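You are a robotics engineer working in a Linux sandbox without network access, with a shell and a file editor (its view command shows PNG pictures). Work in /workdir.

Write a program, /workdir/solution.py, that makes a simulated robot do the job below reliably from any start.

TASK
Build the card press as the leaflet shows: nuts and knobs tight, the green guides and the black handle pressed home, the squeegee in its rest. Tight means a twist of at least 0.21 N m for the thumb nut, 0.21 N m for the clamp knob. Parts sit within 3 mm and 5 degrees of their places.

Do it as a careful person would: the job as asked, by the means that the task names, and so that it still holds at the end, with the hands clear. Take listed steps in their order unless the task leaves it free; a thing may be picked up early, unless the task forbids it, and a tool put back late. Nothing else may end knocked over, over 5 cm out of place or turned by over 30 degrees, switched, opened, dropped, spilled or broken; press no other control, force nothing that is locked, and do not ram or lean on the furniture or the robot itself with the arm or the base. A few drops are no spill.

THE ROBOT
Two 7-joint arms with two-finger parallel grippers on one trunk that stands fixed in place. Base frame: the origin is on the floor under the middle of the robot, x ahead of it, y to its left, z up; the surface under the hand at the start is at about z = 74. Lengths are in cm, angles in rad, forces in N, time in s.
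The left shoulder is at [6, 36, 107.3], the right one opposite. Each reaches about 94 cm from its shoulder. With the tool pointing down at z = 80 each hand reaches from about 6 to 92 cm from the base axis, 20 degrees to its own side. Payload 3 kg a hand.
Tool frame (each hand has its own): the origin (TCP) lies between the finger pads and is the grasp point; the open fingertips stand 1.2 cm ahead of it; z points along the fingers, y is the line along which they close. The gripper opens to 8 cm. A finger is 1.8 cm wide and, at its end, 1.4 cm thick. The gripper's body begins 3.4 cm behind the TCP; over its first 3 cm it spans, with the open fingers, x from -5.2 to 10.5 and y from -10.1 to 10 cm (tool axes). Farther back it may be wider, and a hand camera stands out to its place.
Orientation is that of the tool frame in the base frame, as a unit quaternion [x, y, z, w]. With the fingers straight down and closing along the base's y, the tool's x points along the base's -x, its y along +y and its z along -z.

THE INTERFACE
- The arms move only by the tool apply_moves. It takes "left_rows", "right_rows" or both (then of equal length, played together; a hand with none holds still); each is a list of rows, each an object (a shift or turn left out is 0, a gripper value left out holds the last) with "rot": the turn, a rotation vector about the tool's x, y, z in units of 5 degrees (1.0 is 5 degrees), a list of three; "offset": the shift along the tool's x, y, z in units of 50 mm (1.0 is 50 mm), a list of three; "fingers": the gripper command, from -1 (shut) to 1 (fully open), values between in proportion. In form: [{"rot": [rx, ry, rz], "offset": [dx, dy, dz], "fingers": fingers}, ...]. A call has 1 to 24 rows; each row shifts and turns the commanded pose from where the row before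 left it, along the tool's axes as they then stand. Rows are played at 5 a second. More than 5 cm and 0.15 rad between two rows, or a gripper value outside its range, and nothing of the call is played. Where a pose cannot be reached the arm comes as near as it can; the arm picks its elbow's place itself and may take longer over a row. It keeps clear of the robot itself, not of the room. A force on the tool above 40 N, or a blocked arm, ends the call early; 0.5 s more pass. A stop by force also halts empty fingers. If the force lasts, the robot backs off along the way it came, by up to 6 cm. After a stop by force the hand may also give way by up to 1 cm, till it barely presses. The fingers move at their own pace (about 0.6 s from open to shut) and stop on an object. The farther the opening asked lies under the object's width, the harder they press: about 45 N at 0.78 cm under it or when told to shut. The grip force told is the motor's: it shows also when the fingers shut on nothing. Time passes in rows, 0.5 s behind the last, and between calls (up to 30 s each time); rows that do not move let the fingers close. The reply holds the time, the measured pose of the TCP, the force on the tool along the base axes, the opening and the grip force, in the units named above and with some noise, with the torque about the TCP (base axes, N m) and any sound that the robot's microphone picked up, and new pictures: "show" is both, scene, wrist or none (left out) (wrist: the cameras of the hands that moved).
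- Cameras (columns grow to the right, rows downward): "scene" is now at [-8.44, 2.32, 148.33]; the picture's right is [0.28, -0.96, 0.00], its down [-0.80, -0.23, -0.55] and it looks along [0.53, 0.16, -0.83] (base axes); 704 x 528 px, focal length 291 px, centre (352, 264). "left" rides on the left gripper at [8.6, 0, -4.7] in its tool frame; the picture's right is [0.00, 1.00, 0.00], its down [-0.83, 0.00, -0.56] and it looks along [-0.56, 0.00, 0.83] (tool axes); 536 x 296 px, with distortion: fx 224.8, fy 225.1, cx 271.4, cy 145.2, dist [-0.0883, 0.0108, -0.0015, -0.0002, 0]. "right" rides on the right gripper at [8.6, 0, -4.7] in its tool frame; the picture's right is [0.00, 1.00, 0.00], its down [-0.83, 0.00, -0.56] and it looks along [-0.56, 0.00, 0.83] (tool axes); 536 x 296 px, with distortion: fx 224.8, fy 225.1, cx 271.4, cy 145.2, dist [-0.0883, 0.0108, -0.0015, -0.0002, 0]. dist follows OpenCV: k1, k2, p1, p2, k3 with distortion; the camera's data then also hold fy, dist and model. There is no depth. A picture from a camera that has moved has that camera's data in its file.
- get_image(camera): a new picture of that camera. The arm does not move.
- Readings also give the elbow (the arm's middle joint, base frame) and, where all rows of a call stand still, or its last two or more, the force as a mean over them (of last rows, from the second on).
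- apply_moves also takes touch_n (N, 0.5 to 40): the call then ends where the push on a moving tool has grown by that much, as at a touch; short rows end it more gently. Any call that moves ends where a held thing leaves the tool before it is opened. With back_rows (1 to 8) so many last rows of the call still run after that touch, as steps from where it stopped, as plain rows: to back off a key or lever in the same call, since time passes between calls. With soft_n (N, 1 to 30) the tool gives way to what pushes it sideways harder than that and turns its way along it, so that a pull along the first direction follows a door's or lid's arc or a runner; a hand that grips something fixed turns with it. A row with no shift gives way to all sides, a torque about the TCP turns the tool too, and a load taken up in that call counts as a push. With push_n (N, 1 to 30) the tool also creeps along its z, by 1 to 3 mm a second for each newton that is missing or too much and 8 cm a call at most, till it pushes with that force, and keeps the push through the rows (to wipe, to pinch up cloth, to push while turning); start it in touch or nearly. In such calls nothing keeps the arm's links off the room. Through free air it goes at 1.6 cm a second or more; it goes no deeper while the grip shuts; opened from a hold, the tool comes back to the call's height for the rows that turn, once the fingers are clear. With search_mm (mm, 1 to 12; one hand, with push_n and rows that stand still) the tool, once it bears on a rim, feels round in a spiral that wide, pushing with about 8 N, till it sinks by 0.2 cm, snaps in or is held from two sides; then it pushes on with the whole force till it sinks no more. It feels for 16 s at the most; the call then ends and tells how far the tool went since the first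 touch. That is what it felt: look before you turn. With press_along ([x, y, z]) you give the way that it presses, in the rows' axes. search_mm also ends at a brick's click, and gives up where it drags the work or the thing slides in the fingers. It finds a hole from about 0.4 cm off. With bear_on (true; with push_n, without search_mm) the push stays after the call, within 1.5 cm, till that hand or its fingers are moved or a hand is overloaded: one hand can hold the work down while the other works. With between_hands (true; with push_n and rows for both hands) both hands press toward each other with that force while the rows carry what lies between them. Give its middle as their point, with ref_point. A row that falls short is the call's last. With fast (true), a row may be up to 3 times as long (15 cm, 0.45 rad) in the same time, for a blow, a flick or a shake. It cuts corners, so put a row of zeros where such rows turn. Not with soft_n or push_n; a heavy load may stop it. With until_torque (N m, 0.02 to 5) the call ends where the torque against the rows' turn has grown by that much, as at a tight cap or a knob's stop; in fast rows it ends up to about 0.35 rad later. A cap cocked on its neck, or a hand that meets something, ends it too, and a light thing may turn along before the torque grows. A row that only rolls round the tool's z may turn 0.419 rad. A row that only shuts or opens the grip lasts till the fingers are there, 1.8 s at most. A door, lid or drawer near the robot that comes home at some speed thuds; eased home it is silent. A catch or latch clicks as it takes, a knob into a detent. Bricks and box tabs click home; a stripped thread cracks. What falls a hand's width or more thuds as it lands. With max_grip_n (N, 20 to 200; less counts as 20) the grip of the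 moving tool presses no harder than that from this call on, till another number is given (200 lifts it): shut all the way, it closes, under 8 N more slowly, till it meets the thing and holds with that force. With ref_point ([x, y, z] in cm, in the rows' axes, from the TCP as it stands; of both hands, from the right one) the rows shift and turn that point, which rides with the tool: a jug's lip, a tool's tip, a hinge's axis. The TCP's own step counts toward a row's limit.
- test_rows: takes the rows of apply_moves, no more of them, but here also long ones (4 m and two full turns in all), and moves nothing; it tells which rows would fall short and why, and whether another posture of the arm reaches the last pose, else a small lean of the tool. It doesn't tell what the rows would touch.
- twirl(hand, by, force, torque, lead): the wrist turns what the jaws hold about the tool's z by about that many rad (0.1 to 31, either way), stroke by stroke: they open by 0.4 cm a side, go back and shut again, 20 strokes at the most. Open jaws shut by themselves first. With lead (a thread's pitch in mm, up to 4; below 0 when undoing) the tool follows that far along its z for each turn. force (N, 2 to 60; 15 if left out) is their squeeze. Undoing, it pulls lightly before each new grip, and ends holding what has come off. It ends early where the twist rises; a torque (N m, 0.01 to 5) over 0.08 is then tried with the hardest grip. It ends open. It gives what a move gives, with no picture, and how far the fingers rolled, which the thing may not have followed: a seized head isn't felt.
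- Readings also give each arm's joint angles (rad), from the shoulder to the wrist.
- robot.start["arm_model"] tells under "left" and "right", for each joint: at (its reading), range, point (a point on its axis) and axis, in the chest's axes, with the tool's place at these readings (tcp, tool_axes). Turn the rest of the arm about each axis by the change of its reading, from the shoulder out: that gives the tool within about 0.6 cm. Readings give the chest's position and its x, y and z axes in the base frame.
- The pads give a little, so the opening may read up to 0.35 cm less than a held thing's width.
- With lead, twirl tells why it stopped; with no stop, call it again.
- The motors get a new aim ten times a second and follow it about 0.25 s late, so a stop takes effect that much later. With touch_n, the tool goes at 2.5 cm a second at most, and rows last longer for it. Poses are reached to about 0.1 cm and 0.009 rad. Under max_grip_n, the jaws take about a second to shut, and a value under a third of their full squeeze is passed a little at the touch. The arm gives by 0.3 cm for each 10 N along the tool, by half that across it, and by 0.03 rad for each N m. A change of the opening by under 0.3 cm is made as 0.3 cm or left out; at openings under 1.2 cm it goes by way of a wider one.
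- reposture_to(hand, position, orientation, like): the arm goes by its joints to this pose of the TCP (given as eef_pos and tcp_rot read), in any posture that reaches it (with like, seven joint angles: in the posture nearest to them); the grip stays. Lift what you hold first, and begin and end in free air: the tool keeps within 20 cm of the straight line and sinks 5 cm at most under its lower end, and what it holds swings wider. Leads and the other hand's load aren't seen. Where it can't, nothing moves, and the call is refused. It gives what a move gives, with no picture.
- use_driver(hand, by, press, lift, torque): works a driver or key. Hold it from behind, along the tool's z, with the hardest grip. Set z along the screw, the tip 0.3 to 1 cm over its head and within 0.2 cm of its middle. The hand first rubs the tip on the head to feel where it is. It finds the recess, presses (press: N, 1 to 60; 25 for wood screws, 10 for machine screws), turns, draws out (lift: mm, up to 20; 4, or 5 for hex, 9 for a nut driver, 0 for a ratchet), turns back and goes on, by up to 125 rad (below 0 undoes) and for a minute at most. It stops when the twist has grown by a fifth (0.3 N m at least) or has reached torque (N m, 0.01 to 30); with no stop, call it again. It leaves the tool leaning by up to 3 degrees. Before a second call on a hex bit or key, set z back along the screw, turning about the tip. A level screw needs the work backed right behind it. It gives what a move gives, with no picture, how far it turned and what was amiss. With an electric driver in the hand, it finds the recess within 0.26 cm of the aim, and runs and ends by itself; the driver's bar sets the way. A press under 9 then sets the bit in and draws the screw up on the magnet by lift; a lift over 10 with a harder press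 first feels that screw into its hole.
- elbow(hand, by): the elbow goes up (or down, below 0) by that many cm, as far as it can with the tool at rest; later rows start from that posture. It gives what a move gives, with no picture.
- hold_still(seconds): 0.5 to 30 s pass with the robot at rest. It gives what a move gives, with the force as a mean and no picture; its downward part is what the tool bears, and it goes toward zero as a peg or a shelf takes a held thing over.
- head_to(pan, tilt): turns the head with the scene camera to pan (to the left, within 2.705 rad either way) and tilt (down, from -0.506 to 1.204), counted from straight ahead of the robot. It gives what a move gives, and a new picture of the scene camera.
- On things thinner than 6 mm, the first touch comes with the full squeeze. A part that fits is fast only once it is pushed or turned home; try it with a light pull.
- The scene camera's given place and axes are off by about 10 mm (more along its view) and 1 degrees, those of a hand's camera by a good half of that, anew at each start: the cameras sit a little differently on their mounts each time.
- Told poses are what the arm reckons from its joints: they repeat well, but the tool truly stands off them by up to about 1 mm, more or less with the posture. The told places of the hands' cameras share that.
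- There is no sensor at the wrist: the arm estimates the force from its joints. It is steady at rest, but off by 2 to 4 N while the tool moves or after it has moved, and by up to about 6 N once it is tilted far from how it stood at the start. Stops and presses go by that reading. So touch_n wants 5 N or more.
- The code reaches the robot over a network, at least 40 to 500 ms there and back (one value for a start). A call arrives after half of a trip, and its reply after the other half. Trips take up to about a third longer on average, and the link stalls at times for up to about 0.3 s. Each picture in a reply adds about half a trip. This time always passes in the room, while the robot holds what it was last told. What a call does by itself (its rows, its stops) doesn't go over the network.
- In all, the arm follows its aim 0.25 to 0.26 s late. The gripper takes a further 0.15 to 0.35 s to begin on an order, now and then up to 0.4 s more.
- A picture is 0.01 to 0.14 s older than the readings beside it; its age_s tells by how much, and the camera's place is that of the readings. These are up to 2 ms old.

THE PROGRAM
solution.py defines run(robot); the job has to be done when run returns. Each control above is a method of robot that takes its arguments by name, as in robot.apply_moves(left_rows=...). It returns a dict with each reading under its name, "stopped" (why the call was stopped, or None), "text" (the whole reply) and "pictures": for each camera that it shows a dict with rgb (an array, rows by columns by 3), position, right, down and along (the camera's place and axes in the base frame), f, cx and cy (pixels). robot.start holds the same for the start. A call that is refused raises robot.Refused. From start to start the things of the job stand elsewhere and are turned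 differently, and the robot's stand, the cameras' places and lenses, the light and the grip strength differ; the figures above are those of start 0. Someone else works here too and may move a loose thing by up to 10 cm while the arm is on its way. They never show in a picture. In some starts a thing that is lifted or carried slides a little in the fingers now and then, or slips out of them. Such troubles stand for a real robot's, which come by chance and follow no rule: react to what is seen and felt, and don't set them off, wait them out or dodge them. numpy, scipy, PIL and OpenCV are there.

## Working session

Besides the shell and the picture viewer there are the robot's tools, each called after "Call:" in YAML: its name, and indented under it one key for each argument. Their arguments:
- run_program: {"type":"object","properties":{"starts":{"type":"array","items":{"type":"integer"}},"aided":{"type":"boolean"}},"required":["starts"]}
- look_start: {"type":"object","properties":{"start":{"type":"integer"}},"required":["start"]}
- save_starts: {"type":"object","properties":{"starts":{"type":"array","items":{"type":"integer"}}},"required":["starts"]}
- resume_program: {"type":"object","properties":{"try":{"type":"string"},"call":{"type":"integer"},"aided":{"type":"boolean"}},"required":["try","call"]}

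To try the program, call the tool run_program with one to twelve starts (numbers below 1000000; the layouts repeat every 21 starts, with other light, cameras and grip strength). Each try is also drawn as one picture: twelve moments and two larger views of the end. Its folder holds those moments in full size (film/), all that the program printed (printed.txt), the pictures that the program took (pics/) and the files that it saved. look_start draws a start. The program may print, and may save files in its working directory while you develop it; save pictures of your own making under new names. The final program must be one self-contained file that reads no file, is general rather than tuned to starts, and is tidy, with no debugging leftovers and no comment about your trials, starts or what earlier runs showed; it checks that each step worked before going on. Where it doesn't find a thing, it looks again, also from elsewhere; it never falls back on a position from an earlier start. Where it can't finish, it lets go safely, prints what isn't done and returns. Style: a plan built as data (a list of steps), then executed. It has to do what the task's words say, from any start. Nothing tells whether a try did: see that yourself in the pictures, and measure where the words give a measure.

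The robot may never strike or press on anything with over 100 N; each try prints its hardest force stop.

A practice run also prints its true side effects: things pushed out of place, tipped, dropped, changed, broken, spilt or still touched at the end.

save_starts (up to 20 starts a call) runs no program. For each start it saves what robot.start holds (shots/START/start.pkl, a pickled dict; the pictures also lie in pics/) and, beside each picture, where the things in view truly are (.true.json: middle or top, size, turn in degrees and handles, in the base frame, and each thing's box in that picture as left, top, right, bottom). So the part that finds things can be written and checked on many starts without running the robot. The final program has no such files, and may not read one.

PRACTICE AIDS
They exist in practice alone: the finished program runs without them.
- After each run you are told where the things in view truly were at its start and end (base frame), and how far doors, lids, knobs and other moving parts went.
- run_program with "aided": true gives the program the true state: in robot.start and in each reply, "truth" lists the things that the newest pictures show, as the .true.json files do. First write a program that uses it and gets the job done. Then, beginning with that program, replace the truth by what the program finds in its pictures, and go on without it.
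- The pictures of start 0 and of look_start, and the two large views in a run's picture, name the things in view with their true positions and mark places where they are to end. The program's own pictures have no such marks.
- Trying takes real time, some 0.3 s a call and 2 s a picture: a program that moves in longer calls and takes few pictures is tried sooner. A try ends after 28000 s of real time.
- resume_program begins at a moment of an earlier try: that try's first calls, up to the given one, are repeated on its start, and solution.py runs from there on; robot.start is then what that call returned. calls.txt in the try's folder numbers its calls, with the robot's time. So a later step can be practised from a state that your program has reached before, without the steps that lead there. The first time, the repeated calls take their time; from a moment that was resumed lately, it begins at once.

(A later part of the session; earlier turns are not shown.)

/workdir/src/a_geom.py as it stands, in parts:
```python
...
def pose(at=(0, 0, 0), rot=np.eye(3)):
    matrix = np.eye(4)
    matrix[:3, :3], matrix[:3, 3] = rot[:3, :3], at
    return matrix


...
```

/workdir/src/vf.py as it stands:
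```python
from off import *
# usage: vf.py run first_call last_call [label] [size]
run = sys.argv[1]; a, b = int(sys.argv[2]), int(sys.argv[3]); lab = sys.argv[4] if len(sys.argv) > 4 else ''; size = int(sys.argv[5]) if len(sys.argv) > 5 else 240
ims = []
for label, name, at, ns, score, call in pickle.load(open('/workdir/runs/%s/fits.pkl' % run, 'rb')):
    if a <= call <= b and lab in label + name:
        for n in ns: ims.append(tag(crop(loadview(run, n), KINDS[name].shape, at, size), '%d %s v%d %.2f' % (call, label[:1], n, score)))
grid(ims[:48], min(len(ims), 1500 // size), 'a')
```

Call:
run_program:
  starts: [1,2,3,4,5,6,8,12,14,15,17,18]
  aided: true

```text
start 1: the program ran to its end; ended at 1595 s after 603 calls; force stops 0; side effects: none; picture: runs/016_start1/film.png
truly, at the start (base frame, cm): bearing block middle [51.5, -7.0, 75.9], turned -90.0 degrees; bearing cover middle [61.2, -13.1, 75.3], turned 100.0 degrees; bearing block middle [51.5, -13.0, 75.9], turned -90.0 degrees; bearing cover middle [45.8, -37.1, 74.4], turned 41.0 degrees; hinge beam middle [41.5, 42.0, 77.1], turned -90.0 degrees; small screen middle [56.0, 38.6, 76.3], turned -74.0 degrees; clamp bar middle [63.0, -26.6, 75.3], turned 44.0 degrees; card squeegee middle [33.6, 48.7, 77.6], turned 83.0 degrees; thumb nut middle [61.2, -7.4, 75.6], turned 76.0 degrees; thumb nut middle [43.3, -7.1, 75.6], turned -93.0 degrees; clamp knob middle [31.1, -19.4, 75.1], turned -127.0 degrees; clamp knob middle [49.1, -34.9, 74.9], turned -159.0 degrees; screen guide middle [32.9, -8.5, 76.2], turned 16.0 degrees; screen guide middle [41.4, -17.8, 76.0], turned 73.0 degrees; screen guide middle [34.3, -27.1, 76.0], turned 154.0 degrees; screen guide middle [33.2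, -31.7, 75.1], turned 172.0 degrees
truly, at the end (base frame, cm): bearing block middle [58.3, 2.2, 77.9], turned 90.0 degrees; bearing cover middle [58.4, 2.1, 79.3], turned -90.0 degrees; bearing block middle [58.4, 23.1, 77.9], turned -90.0 degrees; bearing cover middle [58.5, 23.1, 79.3], turned -90.0 degrees; hinge beam middle [56.0, 12.6, 79.1], turned -90.0 degrees; small screen middle [56.0, 38.6, 76.3], turned -74.0 degrees; clamp bar middle [63.0, -26.6, 75.3], turned 44.0 degrees; card squeegee middle [33.6, 48.7, 77.6], turned 83.0 degrees; thumb nut middle [60.5, 2.2, 80.5], turned 10.0 degrees; thumb nut middle [60.5, 23.2, 80.5], turned 62.0 degrees; clamp knob middle [31.1, -19.2, 75.0], turned -130.0 degrees; clamp knob middle [49.1, -34.9, 74.9], turned -159.0 degrees; screen guide middle [42.4, 22.5, 77.4], turned -62.0 degrees; screen guide middle [38.2, 18.2, 77.4], turned -153.0 degrees; screen guide middle [42.4, 2.9, 77.4], turned -55.0 degrees; screen guide middle [38.2, 7.2, 77.4], turned -54.0 degrees
Setback: the guide does not sit in its place
Setback: the base is not where it was
Setback: the right hand did not get there: stopped in row 20 (right hand): the held thing left the tool; the commanded pose is now the measured one
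Setback: the fingers met something on the way to the guide
Setback: the base is not where it was
Setback: the guide does not lie as it seemed to
Setback: the base is not where it was
Not done: guide, screen, bar, knob, knob, handle, squeegee

start 2: the program ran to its end; ended at 1913 s after 654 calls; force stops 0; side effects: none; picture: runs/016_start2/film.png
truly, at the start (base frame, cm): bearing block middle [43.7, -6.8, 75.9], turned -168.0 degrees; bearing cover middle [56.0, -35.8, 74.4], turned -84.0 degrees; bearing block middle [39.9, -16.9, 75.9], turned 171.0 degrees; bearing cover middle [46.5, -25.0, 75.3], turned -90.0 degrees; hinge beam middle [36.5, 42.0, 77.1], turned -90.0 degrees; small screen middle [57.8, 48.6, 76.3], turned -176.0 degrees; clamp bar middle [56.0, -16.0, 75.3], turned -90.0 degrees; card squeegee middle [30.0, 42.0, 77.8], turned -90.0 degrees; thumb nut middle [34.8, -5.7, 75.6], turned 46.0 degrees; thumb nut middle [49.1, -7.5, 75.6], turned 178.0 degrees; clamp knob middle [65.2, -19.3, 74.9], turned -114.0 degrees; clamp knob middle [61.6, -11.8, 74.9], turned 126.0 degrees; screen guide middle [35.2, -11.4, 76.0], turned -2.0 degrees; screen guide middle [32.1, -36.5, 75.1], turned -63.0 degrees; screen guide middle [33.2, -31.2, 75.1], turned -120.0 degrees; screen guide middle [38.5, -31.7, 75.1], turned 152.0 degrees
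truly, at the end (base frame, cm): bearing block middle [53.9, 2.4, 77.9], turned 90.0 degrees; bearing cover middle [53.9, 23.4, 79.3], turned 90.0 degrees; bearing block middle [53.9, 23.5, 77.9], turned 90.0 degrees; bearing cover middle [53.8, 2.4, 79.3], turned -89.0 degrees; hinge beam middle [51.5, 13.1, 79.1], turned -90.0 degrees; small screen middle [42.5, 12.9, 78.7], turned -90.0 degrees; clamp bar middle [51.2, 13.0, 79.3], turned -90.0 degrees; card squeegee middle [30.0, 42.0, 77.8], turned -90.0 degrees; thumb nut middle [56.0, 23.4, 80.5], turned 84.0 degrees; thumb nut middle [55.9, 2.4, 80.5], turned -117.0 degrees; clamp knob middle [51.3, 18.6, 80.7], turned -88.0 degrees; clamp knob middle [51.3, 7.6, 80.7], turned 126.0 degrees; screen guide middle [37.9, 22.8, 77.4], turned 64.0 degrees; screen guide middle [33.7, 18.5, 77.4], turned 8.0 degrees; screen guide middle [33.6, 7.5, 77.4], turned 160.0 degrees; screen guide middle [37.8, 3.2, 77.4], turned -96.0 degrees
Setback: the right hand did not get there: 
Setback: the right hand did not get there: 
Setback: the right hand did not get there: 
Setback: the right hand did not get there: 
Setback: the right hand did not get there: 
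Setback: the right hand did not get there: 
Setback: the right hand did not get there: 
Not done: squeegee

start 3: the program ran to its end; ended at 1794 s after 665 calls; force stops 0; side effects: none; picture: runs/016_start3/film.png
truly, at the start (base frame, cm): bearing block middle [48.6, -7.2, 75.9], turned 168.0 degrees; bearing cover middle [51.5, -19.0, 75.3], turned -90.0 degrees; bearing block middle [55.2, -13.3, 75.9], turned 111.0 degrees; bearing cover middle [46.4, -36.6, 74.4], turned 178.0 degrees; hinge beam middle [41.5, 42.0, 77.1], turned -90.0 degrees; small screen middle [57.8, 46.2, 76.3], turned -97.0 degrees; clamp bar middle [65.1, -36.3, 74.4], turned 159.0 degrees; card squeegee middle [35.0, 42.0, 77.8], turned -90.0 degrees; thumb nut middle [31.0, -5.7, 75.1], turned -15.0 degrees; thumb nut middle [42.9, -5.4, 75.6], turned -17.0 degrees; clamp knob middle [59.9, -23.5, 75.8], turned -177.0 degrees; clamp knob middle [69.7, -17.7, 74.9], turned -15.0 degrees; screen guide middle [55.8, -4.7, 76.0], turned -115.0 degrees; screen guide middle [67.6, -12.5, 75.1], turned 29.0 degrees; screen guide middle [37.1, -29.0, 76.0], turned 127.0 degrees; screen guide middle [71.9, -31.2, 75.1], turned 27.0 degrees
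truly, at the end (base frame, cm): bearing block middle [58.9, 23.5, 77.9], turned 90.0 degrees; bearing cover middle [58.9, 2.5, 79.3], turned 90.0 degrees; bearing block middle [59.0, 2.5, 77.9], turned 90.0 degrees; bearing cover middle [58.9, 23.6, 79.3], turned -90.0 degrees; hinge beam middle [56.6, 13.1, 79.1], turned -90.0 degrees; small screen middle [57.8, 46.0, 76.3], turned -98.0 degrees; clamp bar middle [65.1, -36.3, 74.4], turned 159.0 degrees; card squeegee middle [35.0, 42.0, 77.8], turned -90.0 degrees; thumb nut middle [61.0, 23.5, 80.5], turned 91.0 degrees; thumb nut middle [61.0, 2.5, 80.5], turned -14.0 degrees; clamp knob middle [59.9, -23.5, 75.8], turned -177.0 degrees; clamp knob middle [69.7, -17.7, 74.9], turned -15.0 degrees; screen guide middle [38.7, 18.5, 77.4], turned -150.0 degrees; screen guide middle [42.9, 3.2, 77.4], turned 155.0 degrees; screen guide middle [38.7, 7.5, 77.4], turned -149.0 degrees; screen guide middle [42.9, 22.8, 77.4], turned -94.0 degrees
Setback: the base is not where it was
Setback: the base is not where it was
Setback: the base is not where it was
Setback: the base is not where it was
Setback: the base is not where it was
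Setback: the base is not where it was
Setback: the base is not where it was
Not done: screen, bar, knob, knob, handle, squeegee

start 4: the program ran to its end; ended at 1514 s after 580 calls; force stops 0; side effects: none; picture: runs/016_start4/film.png
truly, at the start (base frame, cm): bearing block middle [61.5, 3.0, 75.9], turned -90.0 degrees; bearing cover middle [70.9, -18.7, 75.3], turned 176.0 degrees; bearing block middle [63.5, -3.4, 75.9], turned 164.0 degrees; bearing cover middle [55.2, -25.5, 74.4], turned -72.0 degrees; hinge beam middle [52.1, 57.2, 77.1], turned 93.0 degrees; small screen middle [71.2, 56.7, 76.3], turned -171.0 degrees; clamp bar middle [76.8, -4.2, 75.2], turned 170.0 degrees; card squeegee middle [45.0, 52.0, 77.8], turned -90.0 degrees; thumb nut middle [53.0, 5.0, 75.6], turned -90.0 degrees; thumb nut middle [56.9, -1.0, 75.6], turned -92.0 degrees; clamp knob middle [54.6, -10.4, 75.8], turned 49.0 degrees; clamp knob middle [65.4, -19.2, 75.8], turned 158.0 degrees; screen guide middle [39.8, 24.7, 75.1], turned -138.0 degrees; screen guide middle [42.9, -2.2, 76.2], turned 1.0 degrees; screen guide middle [61.8, -10.9, 76.0], turned 115.0 degrees; screen guide middle [77.9, -18.5, 75.1], turned 10.0 degrees
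truly, at the end (base frame, cm): bearing block middle [68.6, 12.4, 77.9], turned 90.0 degrees; bearing cover middle [68.6, 12.5, 79.3], turned 90.0 degrees; bearing block middle [68.8, 33.4, 77.9], turned -90.0 degrees; bearing cover middle [68.9, 33.4, 79.3], turned -91.0 degrees; hinge beam middle [66.4, 22.8, 79.1], turned -91.0 degrees; small screen middle [71.3, 55.8, 76.3], turned -172.0 degrees; clamp bar middle [76.9, -4.2, 75.2], turned 171.0 degrees; card squeegee middle [45.0, 52.0, 77.8], turned -90.0 degrees; thumb nut middle [70.9, 33.4, 80.5], turned -42.0 degrees; thumb nut middle [70.7, 12.4, 80.5], turned 15.0 degrees; clamp knob middle [54.6, -10.4, 75.8], turned 49.0 degrees; clamp knob middle [65.4, -19.2, 75.8], turned 158.0 degrees; screen guide middle [52.6, 13.3, 77.4], turned -53.0 degrees; screen guide middle [52.8, 32.9, 77.4], turned 150.0 degrees; screen guide middle [48.6, 28.6, 77.4], turned 11.0 degrees; screen guide middle [48.4, 17.7, 77.4], turned -172.0 degrees
Setback: the screen does not go in
Setback: the screen does not go in
Setback: the screen does not go in
Setback: the base is not where it was
Setback: the base is not where it was
Setback: the base is not where it was
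Setback: the base is not where it was
Not done: screen, bar, knob, knob, handle, squeegee

start 5: the program ran to its end; ended at 1853 s after 599 calls; force stops 0; side effects: none; picture: runs/016_start5/film.png
truly, at the start (base frame, cm): bearing block middle [53.0, 4.1, 75.9], turned -4.0 degrees; bearing cover middle [51.0, -4.2, 75.3], turned 143.0 degrees; bearing block middle [55.0, -21.6, 75.6], turned 15.0 degrees; bearing cover middle [39.8, -12.2, 75.3], turned -179.0 degrees; hinge beam middle [41.5, 52.0, 77.1], turned -90.0 degrees; small screen middle [58.9, 61.0, 76.3], turned 56.0 degrees; clamp bar middle [71.7, -6.6, 74.9], turned -143.0 degrees; card squeegee middle [33.0, 51.5, 77.6], turned 95.0 degrees; thumb nut middle [30.5, 1.0, 75.3], turned -97.0 degrees; thumb nut middle [43.0, -0.5, 75.6], turned -90.0 degrees; clamp knob middle [48.0, -18.1, 75.8], turned 3.0 degrees; clamp knob middle [36.9, -21.0, 75.3], turned -120.0 degrees; screen guide middle [29.9, 13.2, 75.1], turned -123.0 degrees; screen guide middle [33.3, -14.4, 76.0], turned -169.0 degrees; screen guide middle [30.3, -16.3, 75.1], turned 138.0 degrees; screen guide middle [42.8, -23.0, 75.1], turned 134.0 degrees
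truly, at the end (base frame, cm): bearing block middle [58.9, 33.4, 77.9], turned 90.0 degrees; bearing cover middle [58.8, 12.4, 79.3], turned 90.0 degrees; bearing block middle [58.9, 12.4, 77.9], turned 90.0 degrees; bearing cover middle [58.9, 33.4, 79.3], turned -90.0 degrees; hinge beam middle [56.5, 22.8, 79.1], turned -90.0 degrees; small screen middle [47.6, 22.9, 78.7], turned -90.0 degrees; clamp bar middle [56.3, 22.9, 79.3], turned -90.0 degrees; card squeegee middle [35.3, 22.8, 79.8], turned 89.0 degrees; thumb nut middle [61.0, 33.4, 80.5], turned -136.0 degrees; thumb nut middle [61.0, 12.4, 80.5], turned 126.0 degrees; clamp knob middle [56.3, 17.3, 80.7], turned -36.0 degrees; clamp knob middle [56.3, 28.3, 80.7], turned -43.0 degrees; screen guide middle [42.9, 13.1, 77.4], turned -5.0 degrees; screen guide middle [38.7, 17.4, 77.4], turned 172.0 degrees; screen guide middle [42.9, 32.7, 77.4], turned -170.0 degrees; lifting handle middle [40.6, 22.9, 80.2], turned 122.0 degrees
The card press is built.

start 6: the program ran to its end; ended at 715 s after 365 calls; force stops 0; side effects: none; picture: runs/016_start6/film.png
truly, at the start (base frame, cm): bearing block middle [53.3, 1.7, 75.9], turned 87.0 degrees; bearing cover middle [47.7, -16.6, 75.3], turned -16.0 degrees; bearing block middle [41.1, -27.3, 75.0], turned -80.0 degrees; bearing cover middle [28.5, -26.1, 75.1], turned -28.0 degrees; hinge beam middle [36.5, 47.0, 77.1], turned -90.0 degrees; small screen middle [51.0, 47.0, 76.3], turned -90.0 degrees; clamp bar middle [60.5, -11.9, 75.3], turned -143.0 degrees; card squeegee middle [30.0, 47.0, 77.8], turned -90.0 degrees; thumb nut middle [26.1, -5.0, 74.9], turned 111.0 degrees; thumb nut middle [42.6, -6.1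, 75.6], turned -101.0 degrees; clamp knob middle [37.0, -14.5, 75.8], turned 53.0 degrees; clamp knob middle [47.6, -26.8, 75.3], turned -5.0 degrees; screen guide middle [25.1, 2.6, 75.3], turned 130.0 degrees; screen guide middle [28.1, -14.9, 76.0], turned 167.0 degrees; screen guide middle [48.6, -9.8, 76.0], turned 16.0 degrees; screen guide middle [31.0, -19.7, 76.8], turned -90.0 degrees
truly, at the end (base frame, cm): bearing block middle [53.9, 7.5, 77.9], turned 90.0 degrees; bearing cover middle [47.7, -16.6, 75.3], turned -16.0 degrees; bearing block middle [53.9, 28.6, 77.9], turned -90.0 degrees; bearing cover middle [28.5, -26.1, 75.1], turned -28.0 degrees; hinge beam middle [51.5, 18.2, 80.2], turned -90.0 degrees; small screen middle [51.0, 47.0, 76.3], turned -90.0 degrees; clamp bar middle [60.5, -11.9, 75.3], turned -143.0 degrees; card squeegee middle [30.0, 47.0, 77.8], turned -90.0 degrees; thumb nut middle [26.1, -5.0, 74.9], turned 112.0 degrees; thumb nut middle [42.6, -6.1, 75.6], turned -101.0 degrees; clamp knob middle [37.0, -14.5, 75.8], turned 53.0 degrees; clamp knob middle [47.6, -26.8, 75.3], turned -5.0 degrees; screen guide middle [25.1, 2.6, 75.3], turned 130.0 degrees; screen guide middle [28.1, -15.0, 76.0], turned -176.0 degrees; screen guide middle [48.6, -9.8, 76.0], turned 16.0 degrees; screen guide middle [31.0, -19.7, 76.8], turned -90.0 degrees
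Setback: the beam does not sit in its place
Setback: the base is not where it was
Setback: the base is not where it was
Setback: the base is not where it was
Setback: the base is not where it was
Setback: the base is not where it was
Setback: the base is not where it was
Not done: beam, cover, cover, nut, nut, guide, guide, guide, guide, screen, bar, knob, knob, handle, squeegee

start 8: the program ran to its end; ended at 1436 s after 543 calls; force stops 0; side effects: none; picture: runs/016_start8/film.png
truly, at the start (base frame, cm): bearing block middle [71.5, 3.0, 75.9], turned -90.0 degrees; bearing cover middle [51.9, -14.9, 75.3], turned -143.0 degrees; bearing block middle [90.8, -10.0, 75.0], turned 71.0 degrees; bearing cover middle [64.2, -18.0, 75.3], turned 109.0 degrees; hinge beam middle [64.5, 52.8, 77.1], turned 81.0 degrees; small screen middle [82.6, 58.1, 76.3], turned -38.0 degrees; clamp bar middle [81.0, -6.0, 75.3], turned -90.0 degrees; card squeegee middle [52.1, 49.5, 77.6], turned 84.0 degrees; thumb nut middle [76.0, -1.8, 75.6], turned 178.0 degrees; thumb nut middle [63.0, -0.5, 75.6], turned -90.0 degrees; clamp knob middle [74.6, -26.5, 74.9], turned -56.0 degrees; clamp knob middle [68.9, -24.9, 74.9], turned -147.0 degrees; screen guide middle [62.5, 4.7, 76.0], turned -84.0 degrees; screen guide middle [69.5, -4.2, 76.0], turned 120.0 degrees; screen guide middle [60.7, -11.8, 76.0], turned -155.0 degrees; screen guide middle [55.3, -24.7, 75.1], turned -138.0 degrees
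truly, at the end (base frame, cm): bearing block middle [78.9, 12.5, 77.9], turned -90.0 degrees; bearing cover middle [79.1, 33.4, 79.3], turned -91.0 degrees; bearing block middle [78.9, 33.4, 77.9], turned -90.0 degrees; bearing cover middle [79.0, 12.5, 79.3], turned 90.0 degrees; hinge beam middle [76.5, 23.0, 79.1], turned -90.0 degrees; small screen middle [82.6, 57.8, 76.3], turned -38.0 degrees; clamp bar middle [81.0, -6.0, 75.3], turned -90.0 degrees; card squeegee middle [52.1, 49.5, 77.6], turned 84.0 degrees; thumb nut middle [81.1, 33.5, 80.5], turned 123.0 degrees; thumb nut middle [81.1, 12.5, 80.5], turned -126.0 degrees; clamp knob middle [74.6, -26.5, 74.9], turned -56.0 degrees; clamp knob middle [68.9, -24.9, 74.9], turned -147.0 degrees; screen guide middle [63.0, 32.8, 77.4], turned -121.0 degrees; screen guide middle [58.8, 17.5, 77.4], turned 119.0 degrees; screen guide middle [58.8, 28.5, 77.4], turned 172.0 degrees; screen guide middle [63.0, 13.2, 77.4], turned -158.0 degrees
Setback: the base is not where it was
Setback: the base is not where it was
Setback: the base is not where it was
Setback: the base is not where it was
Setback: the base is not where it was
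Setback: the base is not where it was
Setback: the base is not where it was
Not done: screen, bar, knob, knob, handle, squeegee

start 12: the program ran to its end; ended at 993 s after 355 calls; force stops 1, the hardest at 40 N; side effects: none; picture: runs/016_start12/film.png
truly, at the start (base frame, cm): bearing block middle [46.5, -7.0, 75.9], turned -90.0 degrees; bearing cover middle [45.9, -13.1, 75.3], turned -1.0 degrees; bearing block middle [74.5, -13.0, 75.0], turned 35.0 degrees; bearing cover middle [47.9, -22.0, 75.3], turned 95.0 degrees; hinge beam middle [36.5, 42.0, 77.1], turned -90.0 degrees; small screen middle [53.0, 48.4, 76.3], turned 24.0 degrees; clamp bar middle [56.0, -16.0, 75.3], turned -90.0 degrees; card squeegee middle [25.5, 45.5, 76.8], turned 103.0 degrees; thumb nut middle [54.2, -3.7, 75.6], turned 176.0 degrees; thumb nut middle [39.7, -3.6, 75.6], turned 75.0 degrees; clamp knob middle [28.1, -12.2, 75.8], turned 121.0 degrees; clamp knob middle [29.7, -35.0, 74.9], turned -128.0 degrees; screen guide middle [28.7, -3.7, 76.0], turned 157.0 degrees; screen guide middle [39.8, -31.4, 75.4], turned -66.0 degrees; screen guide middle [40.1, -38.0, 75.1], turned -117.0 degrees; screen guide middle [52.1, -32.7, 75.1], turned -131.0 degrees
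truly, at the end (base frame, cm): bearing block middle [53.9, 2.5, 77.9], turned -90.0 degrees; bearing cover middle [53.9, 2.5, 79.3], turned -90.0 degrees; bearing block middle [54.1, 23.5, 77.9], turned -91.0 degrees; bearing cover middle [54.1, 23.5, 79.3], turned 89.0 degrees; hinge beam middle [51.5, 12.9, 79.1], turned -91.0 degrees; small screen middle [53.0, 48.4, 76.3], turned 24.0 degrees; clamp bar middle [56.0, -16.0, 75.3], turned -90.0 degrees; card squeegee middle [25.5, 45.5, 76.8], turned 103.0 degrees; thumb nut middle [56.0, 2.4, 80.5], turned -124.0 degrees; thumb nut middle [46.6, 23.8, 77.6], turned -116.0 degrees; clamp knob middle [28.1, -12.2, 75.8], turned 121.0 degrees; clamp knob middle [29.7, -35.0, 74.9], turned -128.0 degrees; screen guide middle [28.7, -3.7, 76.0], turned 157.0 degrees; screen guide middle [39.9, -31.4, 75.3], turned -34.0 degrees; screen guide middle [40.1, -38.0, 75.1], turned -117.0 degrees; screen guide middle [52.1, -32.7, 75.1], turned -131.0 degrees
Setback: the nut is not in the fingers
Setback: the nut is not tight
Setback: the fingers cannot get at the nut
Setback: the fingers cannot get at the nut
Setback: the fingers cannot get at the nut
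Setback: the fingers cannot get at the nut
Setback: the fingers cannot get at the nut
Not done: nut, guide, guide, guide, guide, screen, bar, knob, knob, handle, squeegee

start 14: the program ran to its end; ended at 1841 s after 684 calls; force stops 0; side effects: none; picture: runs/016_start14/film.png
truly, at the start (base frame, cm): bearing block middle [46.5, 8.0, 75.9], turned -90.0 degrees; bearing cover middle [45.6, -7.3, 75.3], turned -103.0 degrees; bearing block middle [46.9, -2.9, 75.9], turned 92.0 degrees; bearing cover middle [63.6, -6.9, 74.4], turned -151.0 degrees; hinge beam middle [36.5, 57.0, 77.1], turned -90.0 degrees; small screen middle [55.0, 65.7, 76.3], turned -106.0 degrees; clamp bar middle [56.0, -1.0, 75.3], turned -90.0 degrees; card squeegee middle [30.0, 57.0, 77.8], turned -90.0 degrees; thumb nut middle [54.5, 10.4, 75.6], turned -141.0 degrees; thumb nut middle [61.0, 5.4, 74.9], turned 82.0 degrees; clamp knob middle [26.0, -14.1, 75.0], turned 98.0 degrees; clamp knob middle [37.2, -2.9, 75.8], turned -95.0 degrees; screen guide middle [25.4, 6.0, 75.3], turned -110.0 degrees; screen guide middle [25.1, 1.7, 75.1], turned -175.0 degrees; screen guide middle [48.8, -16.8, 75.1], turned 64.0 degrees; screen guide middle [35.4, -17.7, 75.1], turned 78.0 degrees
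truly, at the end (base frame, cm): bearing block middle [53.8, 17.5, 77.9], turned -90.0 degrees; bearing cover middle [53.8, 17.5, 79.3], turned 91.0 degrees; bearing block middle [53.8, 38.5, 77.9], turned 90.0 degrees; bearing cover middle [53.7, 38.5, 79.3], turned -90.0 degrees; hinge beam middle [51.4, 28.1, 79.1], turned -90.0 degrees; small screen middle [51.9, 59.0, 76.3], turned -104.0 degrees; clamp bar middle [56.0, -1.0, 75.3], turned -90.0 degrees; thumb nut middle [55.9, 17.5, 80.5], turned 115.0 degrees; thumb nut middle [55.9, 38.5, 80.5], turned 70.0 degrees; clamp knob middle [26.0, -14.1, 75.0], turned 98.0 degrees; clamp knob middle [37.2, -2.9, 75.8], turned -95.0 degrees; screen guide middle [37.8, 37.8, 77.4], turned -159.0 degrees; screen guide middle [33.6, 22.5, 77.4], turned -171.0 degrees; screen guide middle [37.8, 18.2, 77.4], turned -135.0 degrees; screen guide middle [33.6, 33.5, 77.4], turned -140.0 degrees; lifting handle middle [33.4, -9.3, 76.2], turned 156.0 degrees
Setback: the left hand did not get there: stopped in row 8 (left hand): the held thing left the tool; the commanded pose is now the measured one
Setback: the base is not where it was
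Setback: the base is not where it was
Setback: the left hand did not get there: stopped in row 5 (left hand): the held thing left the tool; the commanded pose is now the measured one
Setback: the base is not where it was
Setback: the base is not where it was
Setback: the base is not where it was
Setback: the screen does not go in
Not done: screen, bar, knob, knob, handle, squeegee

start 15: the program ran to its end; ended at 1734 s after 671 calls; force stops 0; side effects: none; picture: runs/016_start15/film.png
truly, at the start (base frame, cm): bearing block middle [53.8, 4.7, 75.9], turned -67.0 degrees; bearing cover middle [65.4, -19.8, 75.3], turned -45.0 degrees; bearing block middle [47.6, -12.0, 75.9], turned 123.0 degrees; bearing cover middle [56.9, -20.1, 75.3], turned 139.0 degrees; hinge beam middle [48.5, 53.7, 77.1], turned 121.0 degrees; small screen middle [68.3, 55.8, 76.3], turned -6.0 degrees; clamp bar middle [66.0, -6.0, 75.3], turned -90.0 degrees; card squeegee middle [34.6, 46.0, 76.7], turned -87.0 degrees; thumb nut middle [38.3, -1.9, 75.6], turned 160.0 degrees; thumb nut middle [65.0, 6.0, 75.6], turned -172.0 degrees; clamp knob middle [37.2, -13.7, 75.8], turned -78.0 degrees; clamp knob middle [57.2, -7.5, 75.8], turned 25.0 degrees; screen guide middle [35.6, 5.4, 75.1], turned 158.0 degrees; screen guide middle [50.9, -26.1, 75.1], turned -39.0 degrees; screen guide middle [48.1, -5.7, 76.0], turned 147.0 degrees; screen guide middle [34.6, -24.6, 75.1], turned 122.0 degrees
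truly, at the end (base frame, cm): bearing block middle [63.8, 12.4, 77.9], turned -90.0 degrees; bearing cover middle [63.8, 12.5, 79.3], turned -90.0 degrees; bearing block middle [63.9, 33.4, 77.9], turned 90.0 degrees; bearing cover middle [63.9, 33.4, 79.3], turned 89.0 degrees; hinge beam middle [61.5, 22.9, 79.1], turned -90.0 degrees; small screen middle [68.5, 55.7, 76.3], turned -5.0 degrees; clamp bar middle [66.0, -6.0, 75.3], turned -90.0 degrees; card squeegee middle [34.6, 46.0, 76.7], turned -87.0 degrees; thumb nut middle [66.0, 33.4, 80.5], turned 174.0 degrees; thumb nut middle [65.9, 12.4, 80.5], turned -102.0 degrees; clamp knob middle [37.2, -13.7, 75.8], turned -78.0 degrees; clamp knob middle [57.2, -7.5, 75.8], turned 25.0 degrees; screen guide middle [47.8, 13.2, 77.4], turned 106.0 degrees; screen guide middle [47.9, 32.8, 77.4], turned -104.0 degrees; screen guide middle [43.7, 17.5, 77.4], turned 146.0 degrees; screen guide middle [43.7, 28.5, 77.4], turned -24.0 degrees
Setback: the base is not where it was
Setback: the base is not where it was
Setback: the base is not where it was
Setback: the base is not where it was
Setback: the base is not where it was
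Setback: the base is not where it was
Setback: the base is not where it was
Not done: screen, bar, knob, knob, handle, squeegee

start 17: the program ran to its end; ended at 759 s after 381 calls; force stops 0; side effects: none; picture: runs/016_start17/film.png
truly, at the start (base frame, cm): bearing block middle [71.8, 10.3, 75.4], turned -8.0 degrees; bearing cover middle [50.6, -26.9, 74.9], turned -107.0 degrees; bearing block middle [56.5, -8.0, 75.9], turned -90.0 degrees; bearing cover middle [56.6, -16.2, 75.3], turned -19.0 degrees; hinge beam middle [46.1, 48.7, 77.1], turned -92.0 degrees; small screen middle [62.0, 50.4, 76.3], turned -170.0 degrees; clamp bar middle [69.3, -20.4, 75.3], turned -72.0 degrees; card squeegee middle [40.0, 47.0, 77.8], turned -90.0 degrees; thumb nut middle [37.9, -3.8, 75.6], turned -76.0 degrees; thumb nut middle [45.5, -5.1, 75.6], turned -99.0 degrees; clamp knob middle [34.9, -10.7, 74.9], turned 152.0 degrees; clamp knob middle [39.2, -25.9, 75.2], turned 120.0 degrees; screen guide middle [68.1, -4.1, 76.0], turned -5.0 degrees; screen guide middle [49.5, -12.0, 76.0], turned -76.0 degrees; screen guide middle [59.5, -26.7, 75.1], turned -12.0 degrees; screen guide middle [37.6, -21.2, 76.0], turned -87.0 degrees
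truly, at the end (base frame, cm): bearing block middle [64.1, 28.4, 77.9], turned -90.0 degrees; bearing cover middle [58.2, 29.0, 78.4], turned -93.0 degrees; bearing block middle [64.0, 7.5, 77.9], turned -90.0 degrees; bearing cover middle [64.0, 8.1, 80.8], turned 70.0 degrees; hinge beam middle [61.6, 18.1, 79.1], turned -90.0 degrees; small screen middle [62.0, 50.4, 76.3], turned -170.0 degrees; clamp bar middle [69.3, -20.4, 75.3], turned -72.0 degrees; card squeegee middle [40.0, 47.0, 77.8], turned -90.0 degrees; thumb nut middle [37.9, -3.8, 75.6], turned -76.0 degrees; thumb nut middle [45.5, -5.1, 75.6], turned -99.0 degrees; clamp knob middle [34.9, -10.7, 74.9], turned 152.0 degrees; clamp knob middle [39.2, -25.9, 75.2], turned 120.0 degrees; screen guide middle [68.1, -4.1, 76.0], turned -5.0 degrees; screen guide middle [49.5, -12.0, 76.0], turned -76.0 degrees; screen guide middle [59.5, -26.7, 75.1], turned -12.0 degrees; screen guide middle [37.6, -21.2, 76.0], turned -87.0 degrees
Setback: the cover does not go in
Setback: the base is not where it was
Setback: the base is not where it was
Setback: the base is not where it was
Setback: the base is not where it was
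Setback: the base is not where it was
Setback: the cover is not where it was
Not done: cover, nut, nut, guide, guide, guide, guide, screen, bar, knob, knob, handle, squeegee

start 18: the program ran to its end; ended at 1568 s after 566 calls; force stops 0; side effects: none; picture: runs/016_start18/film.png
truly, at the start (base frame, cm): bearing block middle [44.1, -1.4, 75.2], turned 67.0 degrees; bearing cover middle [73.7, -25.4, 75.2], turned 119.0 degrees; bearing block middle [63.2, -8.9, 75.9], turned 3.0 degrees; bearing cover middle [54.2, -22.5, 75.3], turned -172.0 degrees; hinge beam middle [56.5, 47.0, 77.1], turned -90.0 degrees; small screen middle [71.0, 47.0, 76.3], turned -90.0 degrees; clamp bar middle [76.0, -11.0, 75.3], turned -90.0 degrees; card squeegee middle [50.0, 47.0, 77.8], turned -90.0 degrees; thumb nut middle [58.0, 0.0, 75.6], turned -90.0 degrees; thumb nut middle [53.9, -4.7, 75.6], turned 67.0 degrees; clamp knob middle [85.5, -18.3, 74.9], turned 86.0 degrees; clamp knob middle [63.7, -24.8, 75.8], turned -96.0 degrees; screen guide middle [44.6, 5.9, 75.1], turned 155.0 degrees; screen guide middle [57.8, -10.7, 76.0], turned 144.0 degrees; screen guide middle [50.7, -28.1, 75.1], turned -29.0 degrees; screen guide middle [68.5, -16.1, 76.0], turned -168.0 degrees
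truly, at the end (base frame, cm): bearing block middle [73.9, 28.5, 77.9], turned -90.0 degrees; bearing cover middle [73.9, 28.6, 79.3], turned 90.0 degrees; bearing block middle [73.9, 7.5, 77.9], turned -90.0 degrees; bearing cover middle [73.9, 7.5, 79.3], turned 90.0 degrees; hinge beam middle [71.5, 17.9, 79.1], turned -90.0 degrees; small screen middle [65.2, 50.7, 76.3], turned -90.0 degrees; clamp bar middle [76.0, -11.0, 75.3], turned -90.0 degrees; card squeegee middle [50.0, 47.0, 77.8], turned -90.0 degrees; thumb nut middle [76.0, 7.5, 80.5], turned -116.0 degrees; thumb nut middle [76.1, 28.5, 80.5], turned 64.0 degrees; clamp knob middle [85.5, -18.3, 74.9], turned 86.0 degrees; clamp knob middle [63.7, -24.8, 75.8], turned -96.0 degrees; screen guide middle [53.8, 12.5, 77.4], turned 178.0 degrees; screen guide middle [58.0, 27.8, 77.4], turned -109.0 degrees; screen guide middle [57.9, 8.2, 77.4], turned -156.0 degrees; screen guide middle [53.8, 23.5, 77.4], turned -179.0 degrees
Setback: the screen does not lie as it seemed to
Setback: the base is not where it was
Setback: the base is not where it was
Setback: the base is not where it was
Setback: the base is not where it was
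Setback: the base is not where it was
Setback: the base is not where it was
Not done: screen, bar, knob, knob, handle, squeegee
```

```bash
cd /workdir/runs; for k in 3 6 17; do echo "== $k"; grep -h "track\|rough base\|SETBACK\|STEP" 016_start$k/log.txt | tail -22 | head -11 | cut -c1-120; done
```

```text
== 3
[475 1435 1765] track 0.0 0.0 [-0.    0.06 -0.    0.    0.    0.03]
[475 1435 1765] SETBACK the base is not where it was
[490 1462 1786] rough base 0.59 [42.97 12.91 76.9 ] tilt 0.0/0 yaw 0.0
[490 1462 1786] track 0.58 0.5 [ 0.11  0.02  0.01  0.   -0.    0.06]
[512 1504 1825] track 0.0 0.0 [ 0.01  0.04  0.   -0.   -0.    0.  ]
[512 1504 1825] SETBACK the base is not where it was
[527 1531 1850] rough base 0.59 [42.88 12.93 76.9 ] tilt 0.0/0 yaw 0.0
[527 1531 1850] track 0.56 0.41 [ 0.16 -0.01  0.01  0.   -0.    0.05]
[548 1572 1884] track 0.0 0.0 [-0.    0.06 -0.    0.    0.    0.02]
[548 1572 1884] SETBACK the base is not where it was
[563 1599 1907] rough base 0.59 [43.04 12.91 76.9 ] tilt 0.0/0 yaw 0.0
== 6
[165 345 434] track 0.19 0.18 [-0.32  0.02  0.    0.    0.    0.01]
[165 345 434] SETBACK the base is not where it was
[181 374 455] rough base 0.63 [37.98 18.   76.91] tilt 0.0/0 yaw 0.0
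[181 374 455] track 0.57 0.51 [ 0.1  -0.    0.01 -0.   -0.    0.03]
[204 417 491] track 0.21 0.14 [-0.48  0.01  0.    0.    0.    0.07]
[204 417 491] SETBACK the base is not where it was
[220 446 518] rough base 0.62 [37.88 18.   76.91] tilt 0.0/0 yaw 0.0
[220 446 518] track 0.54 0.43 [ 0.16 -0.01  0.01 -0.   -0.    0.03]
[242 487 556] track 0.23 0.14 [-0.5   0.06  0.    0.    0.    0.05]
[242 487 556] SETBACK the base is not where it was
[258 515 586] rough base 0.62 [37.84 17.99 76.91] tilt 0.0/0 yaw 0.0
== 17
[207 441 518] track 0.39 0.13 [-0.06 -0.09 -0.   -0.    0.   -0.08]
[207 441 518] SETBACK the base is not where it was
[222 467 542] rough base 0.62 [47.98 18.   76.85] tilt 0.0/0 yaw 0.0
[222 467 543] track 0.52 0.46 [ 0.09  0.01  0.01  0.   -0.   -0.05]
[243 505 579] track 0.49 0.23 [ 0.   -0.11 -0.   -0.   -0.   -0.04]
[252 528 621] track 0.39 0.31 [-0.33  0.05  0.   -0.    0.   -0.04]
[252 528 621] SETBACK the base is not where it was
[260 540 632] rough base 0.62 [47.87 17.9  76.84] tilt 0.0/0 yaw 0.0
[260 540 633] track 0.48 0.26 [ 0.16  0.1   0.01  0.   -0.   -0.08]
[281 583 677] track 0.29 0.18 [-0.04 -0.09  0.   -0.    0.    0.05]
[281 583 677] SETBACK the base is not where it was
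```

```bash
cd /workdir/src; cat > lg.sh <<'E'
#!/bin/bash
# lg.sh RUN from_call to_call [all]: compact log
awk -v a=$2 -v b=$3 '{n=substr($1,2)+0} n>=a && n<=b' /workdir/runs/$1/log.txt | { if [ -z "$4" ]; then grep -v "^\S* \S* \S*     [lr] \(elbow\|[0-9]\)[^sh]*\(width[^sh]*\)\?$" | grep -v " elbow "; else cat; fi; } | sed -e 's/^\[\([0-9]*\) [^]]*\] */\1 /' -e 's/ T \[[^]]*\]//' -e 's/stopped in row \([0-9]*\) ([a-z]* hand)/stop\1/' -e 's/; the commanded pose.*//' -e 's/the force on the tool changed by as much as was asked/touch/' -e 's/stops so far.*//' -e 's/  */ /g' | cut -c1-${W:-200}
E
chmod +x lg.sh; grep "STEP 11" ../runs/016_start{4,5,2}/log.txt; ./lg.sh 016_start4 $(grep "STEP 11" ../runs/016_start4/log.txt | sed 's/\[\([0-9]*\).*/\1/') 445 | tail -32
```

```text
../runs/016_start4/log.txt:[401 1136 1637] === STEP 11 screen
../runs/016_start5/log.txt:[449 1225 1627] === STEP 11 screen
../runs/016_start2/log.txt:[411 1106 1565] === STEP 11 screen
401 track 0.9 0.82 [-0.02 -0.02 0. -0. -0. 0.07]
401 measure guide 0.71 [0.72 0.69] [52.62 13.29 77.09] tilt 0.1/-171 yaw -22.2 moved [ 0. -0.07 -0.02] mid [52.62 13.29 77.44]
401 miss guide [ 0.02 0.02 -0.02 0.02 -0.13 -0. ] [52.6, 13.3, 77.4]
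401 RESULT guide [ 0.02 -0.02 0.13 0. ]
401 === STEP 11 screen
401 plan screen [71.16 56.63 75.62] tilt 0.0/64 yaw -81.0 -> left cost 0.0 direct 0.0 grasp [ 1. -8. 0.65] off 0 w 2.0 tooltilt 0 yaw 99
401 miss screen [ 13.5 33.75 -2.49 -0. -0. -80.37] [48.6, 28.6, 77.4]
401 plan screen [71.16 56.63 75.62] tilt 0.0/64 yaw -81.0 -> left cost 0.0 direct 0.0 grasp [ 1. -8. 0.65] off 0 w 2.0 tooltilt 0 yaw 99
408 measure screen 0.74 [0.62 0.76] [71.03 56.63 75.67] tilt 0.0/142 yaw -81.2 moved [-0.13 -0. 0.05] mid [71.03 56.63 76.24]
408 plan screen [71.03 56.63 75.67] tilt 0.0/142 yaw -81.2 -> left cost 0.0 direct 0.0 grasp [ 1. -8. 0.65] off 0 w 2.0 tooltilt 0 yaw 99
411 measure screen 0.64 [0.69 0.62 0.46] [71.06 56.67 75.67] tilt 0.0/82 yaw -81.0 moved [0.03 0.04 0.01] mid [71.06 56.67 76.25]
411 follow [-0.04 0.04 0.01 -0. -0. 0.22]
413 l 6 {'touch_n': 8} [63.39 54.46 76.31] e [ 0.08 0.02 -0.01] [ 0.3 -0.1 0.2] F [-0. 0. 1.] w 3.41 0
416 grip screen [0.75 0.77 0.28] [-1.22 -7.94 0.71] change [-0.26 -0.02 0.06] [-0.7 -1.8 -0.5]
419 grip screen [0.71 0.73 0.6 ] [-1.22 -7.96 0.71] change [ 0.01 -0.03 -0. ] [0. 0.1 0.1]
419 track 0.91 0.84 [-0.07 0.01 0. 0. 0. 0.08]
421 l 9 {'touch_n': 9} [58.42 14.97 79.61] e [ 0.08 -0.07 0.87] [ 0.1 -0.6 0. ] F [-0. 0. 2.] w 1.95 42 stop8: touch
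421 inserted [ 0.09 -0.07 0.87 0.07 -0.58 0.01]
422 l 5 {'push_n': 10, 'search_mm': 3, 'press_along': [-0.0359013163616081, 0.014210188033094463, 0.9992543049892594]} [58.47 15.16 79.46] e [ 0.05 0.19 -0.15] [-0.5 -0. 0.4] F [7. 1. 3.] w 1.95 43 th
422 searched [ 0.07 0.11 0.65 -0.39 -0.58 0.46]
422 SETBACK the screen does not go in
428 grip screen [0.38 0.64 0.36] [-1.19 -7.95 0.79] change [0.03 0.02 0.08] [0. 4.5 0.2]
429 l 6 {'touch_n': 7} [63.35 54.16 76.38] e [-0.04 -0.05 0.06] [0.4 0.1 0.3] F [1. 1. 2.] w 1.95 43
439 rough base 0.59 [53.34 23.02 76.9 ] tilt 0.0/0 yaw 0.0
439 track 0.51 0.35 [ 0.17 -0.01 0. 0. 0. -0.47]
```

```bash
cd /workdir/src; W=420 ./lg.sh 016_start4 422 422 | head -1 | cut -c190-; for k in 5 2; do n=$(grep "STEP 11" ../runs/016_start$k/log.txt | sed 's/\[\([0-9]*\).*/\1/'); ./lg.sh 016_start$k $((n+11)) $((n+30)) | grep -v "^.* plan\|measure\|follow"; done; python3 vf.py 016_start4 415 428 grip 480
```

```text
 1.95 43 the left tool went since the first touch: [0.02, 0.13, -0.12]
460 grip screen [0.7 0.7 0.48] [-1.07 -7.99 0.66] change [-0.13 -0. 0.04] [-0.4 -1.1 -0.2]
464 grip screen [0.72 0.72 0.72] [-1.05 -7.99 0.64] change [ 0.02 -0. -0.02] [0.1 0.1 0.1]
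464 track 0.92 0.73 [ 0.05 0.03 -0. 0. 0. 0.06]
466 l 9 {'touch_n': 9} [48.54 14.9 78.8 ] e [0.05 0.02 0.09] [ 0.2 -0. -0.1] F [ 2. -1. 3.] w 1.96 31
466 inserted [ 0.07 0.02 0.11 0.2 -0.05 -0.1 ]
472 track 0.91 0.89 [ 0.03 0. -0. -0. -0. 0.01]
472 miss screen [ 0.11 0. -0.07 -0. 0. -0.2 ] [47.6, 22.9, 78.7]
472 RESULT screen [ 0.11 -0.07 0. 0.2 ]
472 === STEP 12 bar
472 miss bar [-29.47 -15.47 -4.4 2.74 1.85 -52.57] [71.8, -6.6, 74.9]
424 grip screen [0.78 0.79 0.57] [-1.07 8.03 0.61] change [-0.11 0.03 0.02] [ 0.3 -1.3 0.1]
427 grip screen [0.65 0.66 0.54] [-1.06 8.02 0.61] change [ 0.02 -0.01 -0. ] [-0. 0.3 -0. ]
427 track 0.87 0.83 [-0.09 0.01 0. 0. 0. -0.11]
429 l 9 {'touch_n': 9} [43.46 21.01 78.73] e [ 0.02 -0.02 0.02] [-0.1 0.2 0.2] F [0. 0. 4.] w 1.97 27
429 inserted [ 0.04 -0.02 0.05 -0.15 0.16 0.16]
435 track 0.77 0.67 [0.08 0.01 0. 0. 0. 0.1 ]
435 miss screen [-0.02 0.02 -0.04 0. -0. -0.03] [42.5, 13.0, 78.7]
435 RESULT screen [ 0.02 -0.04 0. 0.03]
435 === STEP 12 bar
435 miss bar [-29.19 -4.66 -3.96 -0. 0. -0.16] [56.0, -16.0, 75.3]
```

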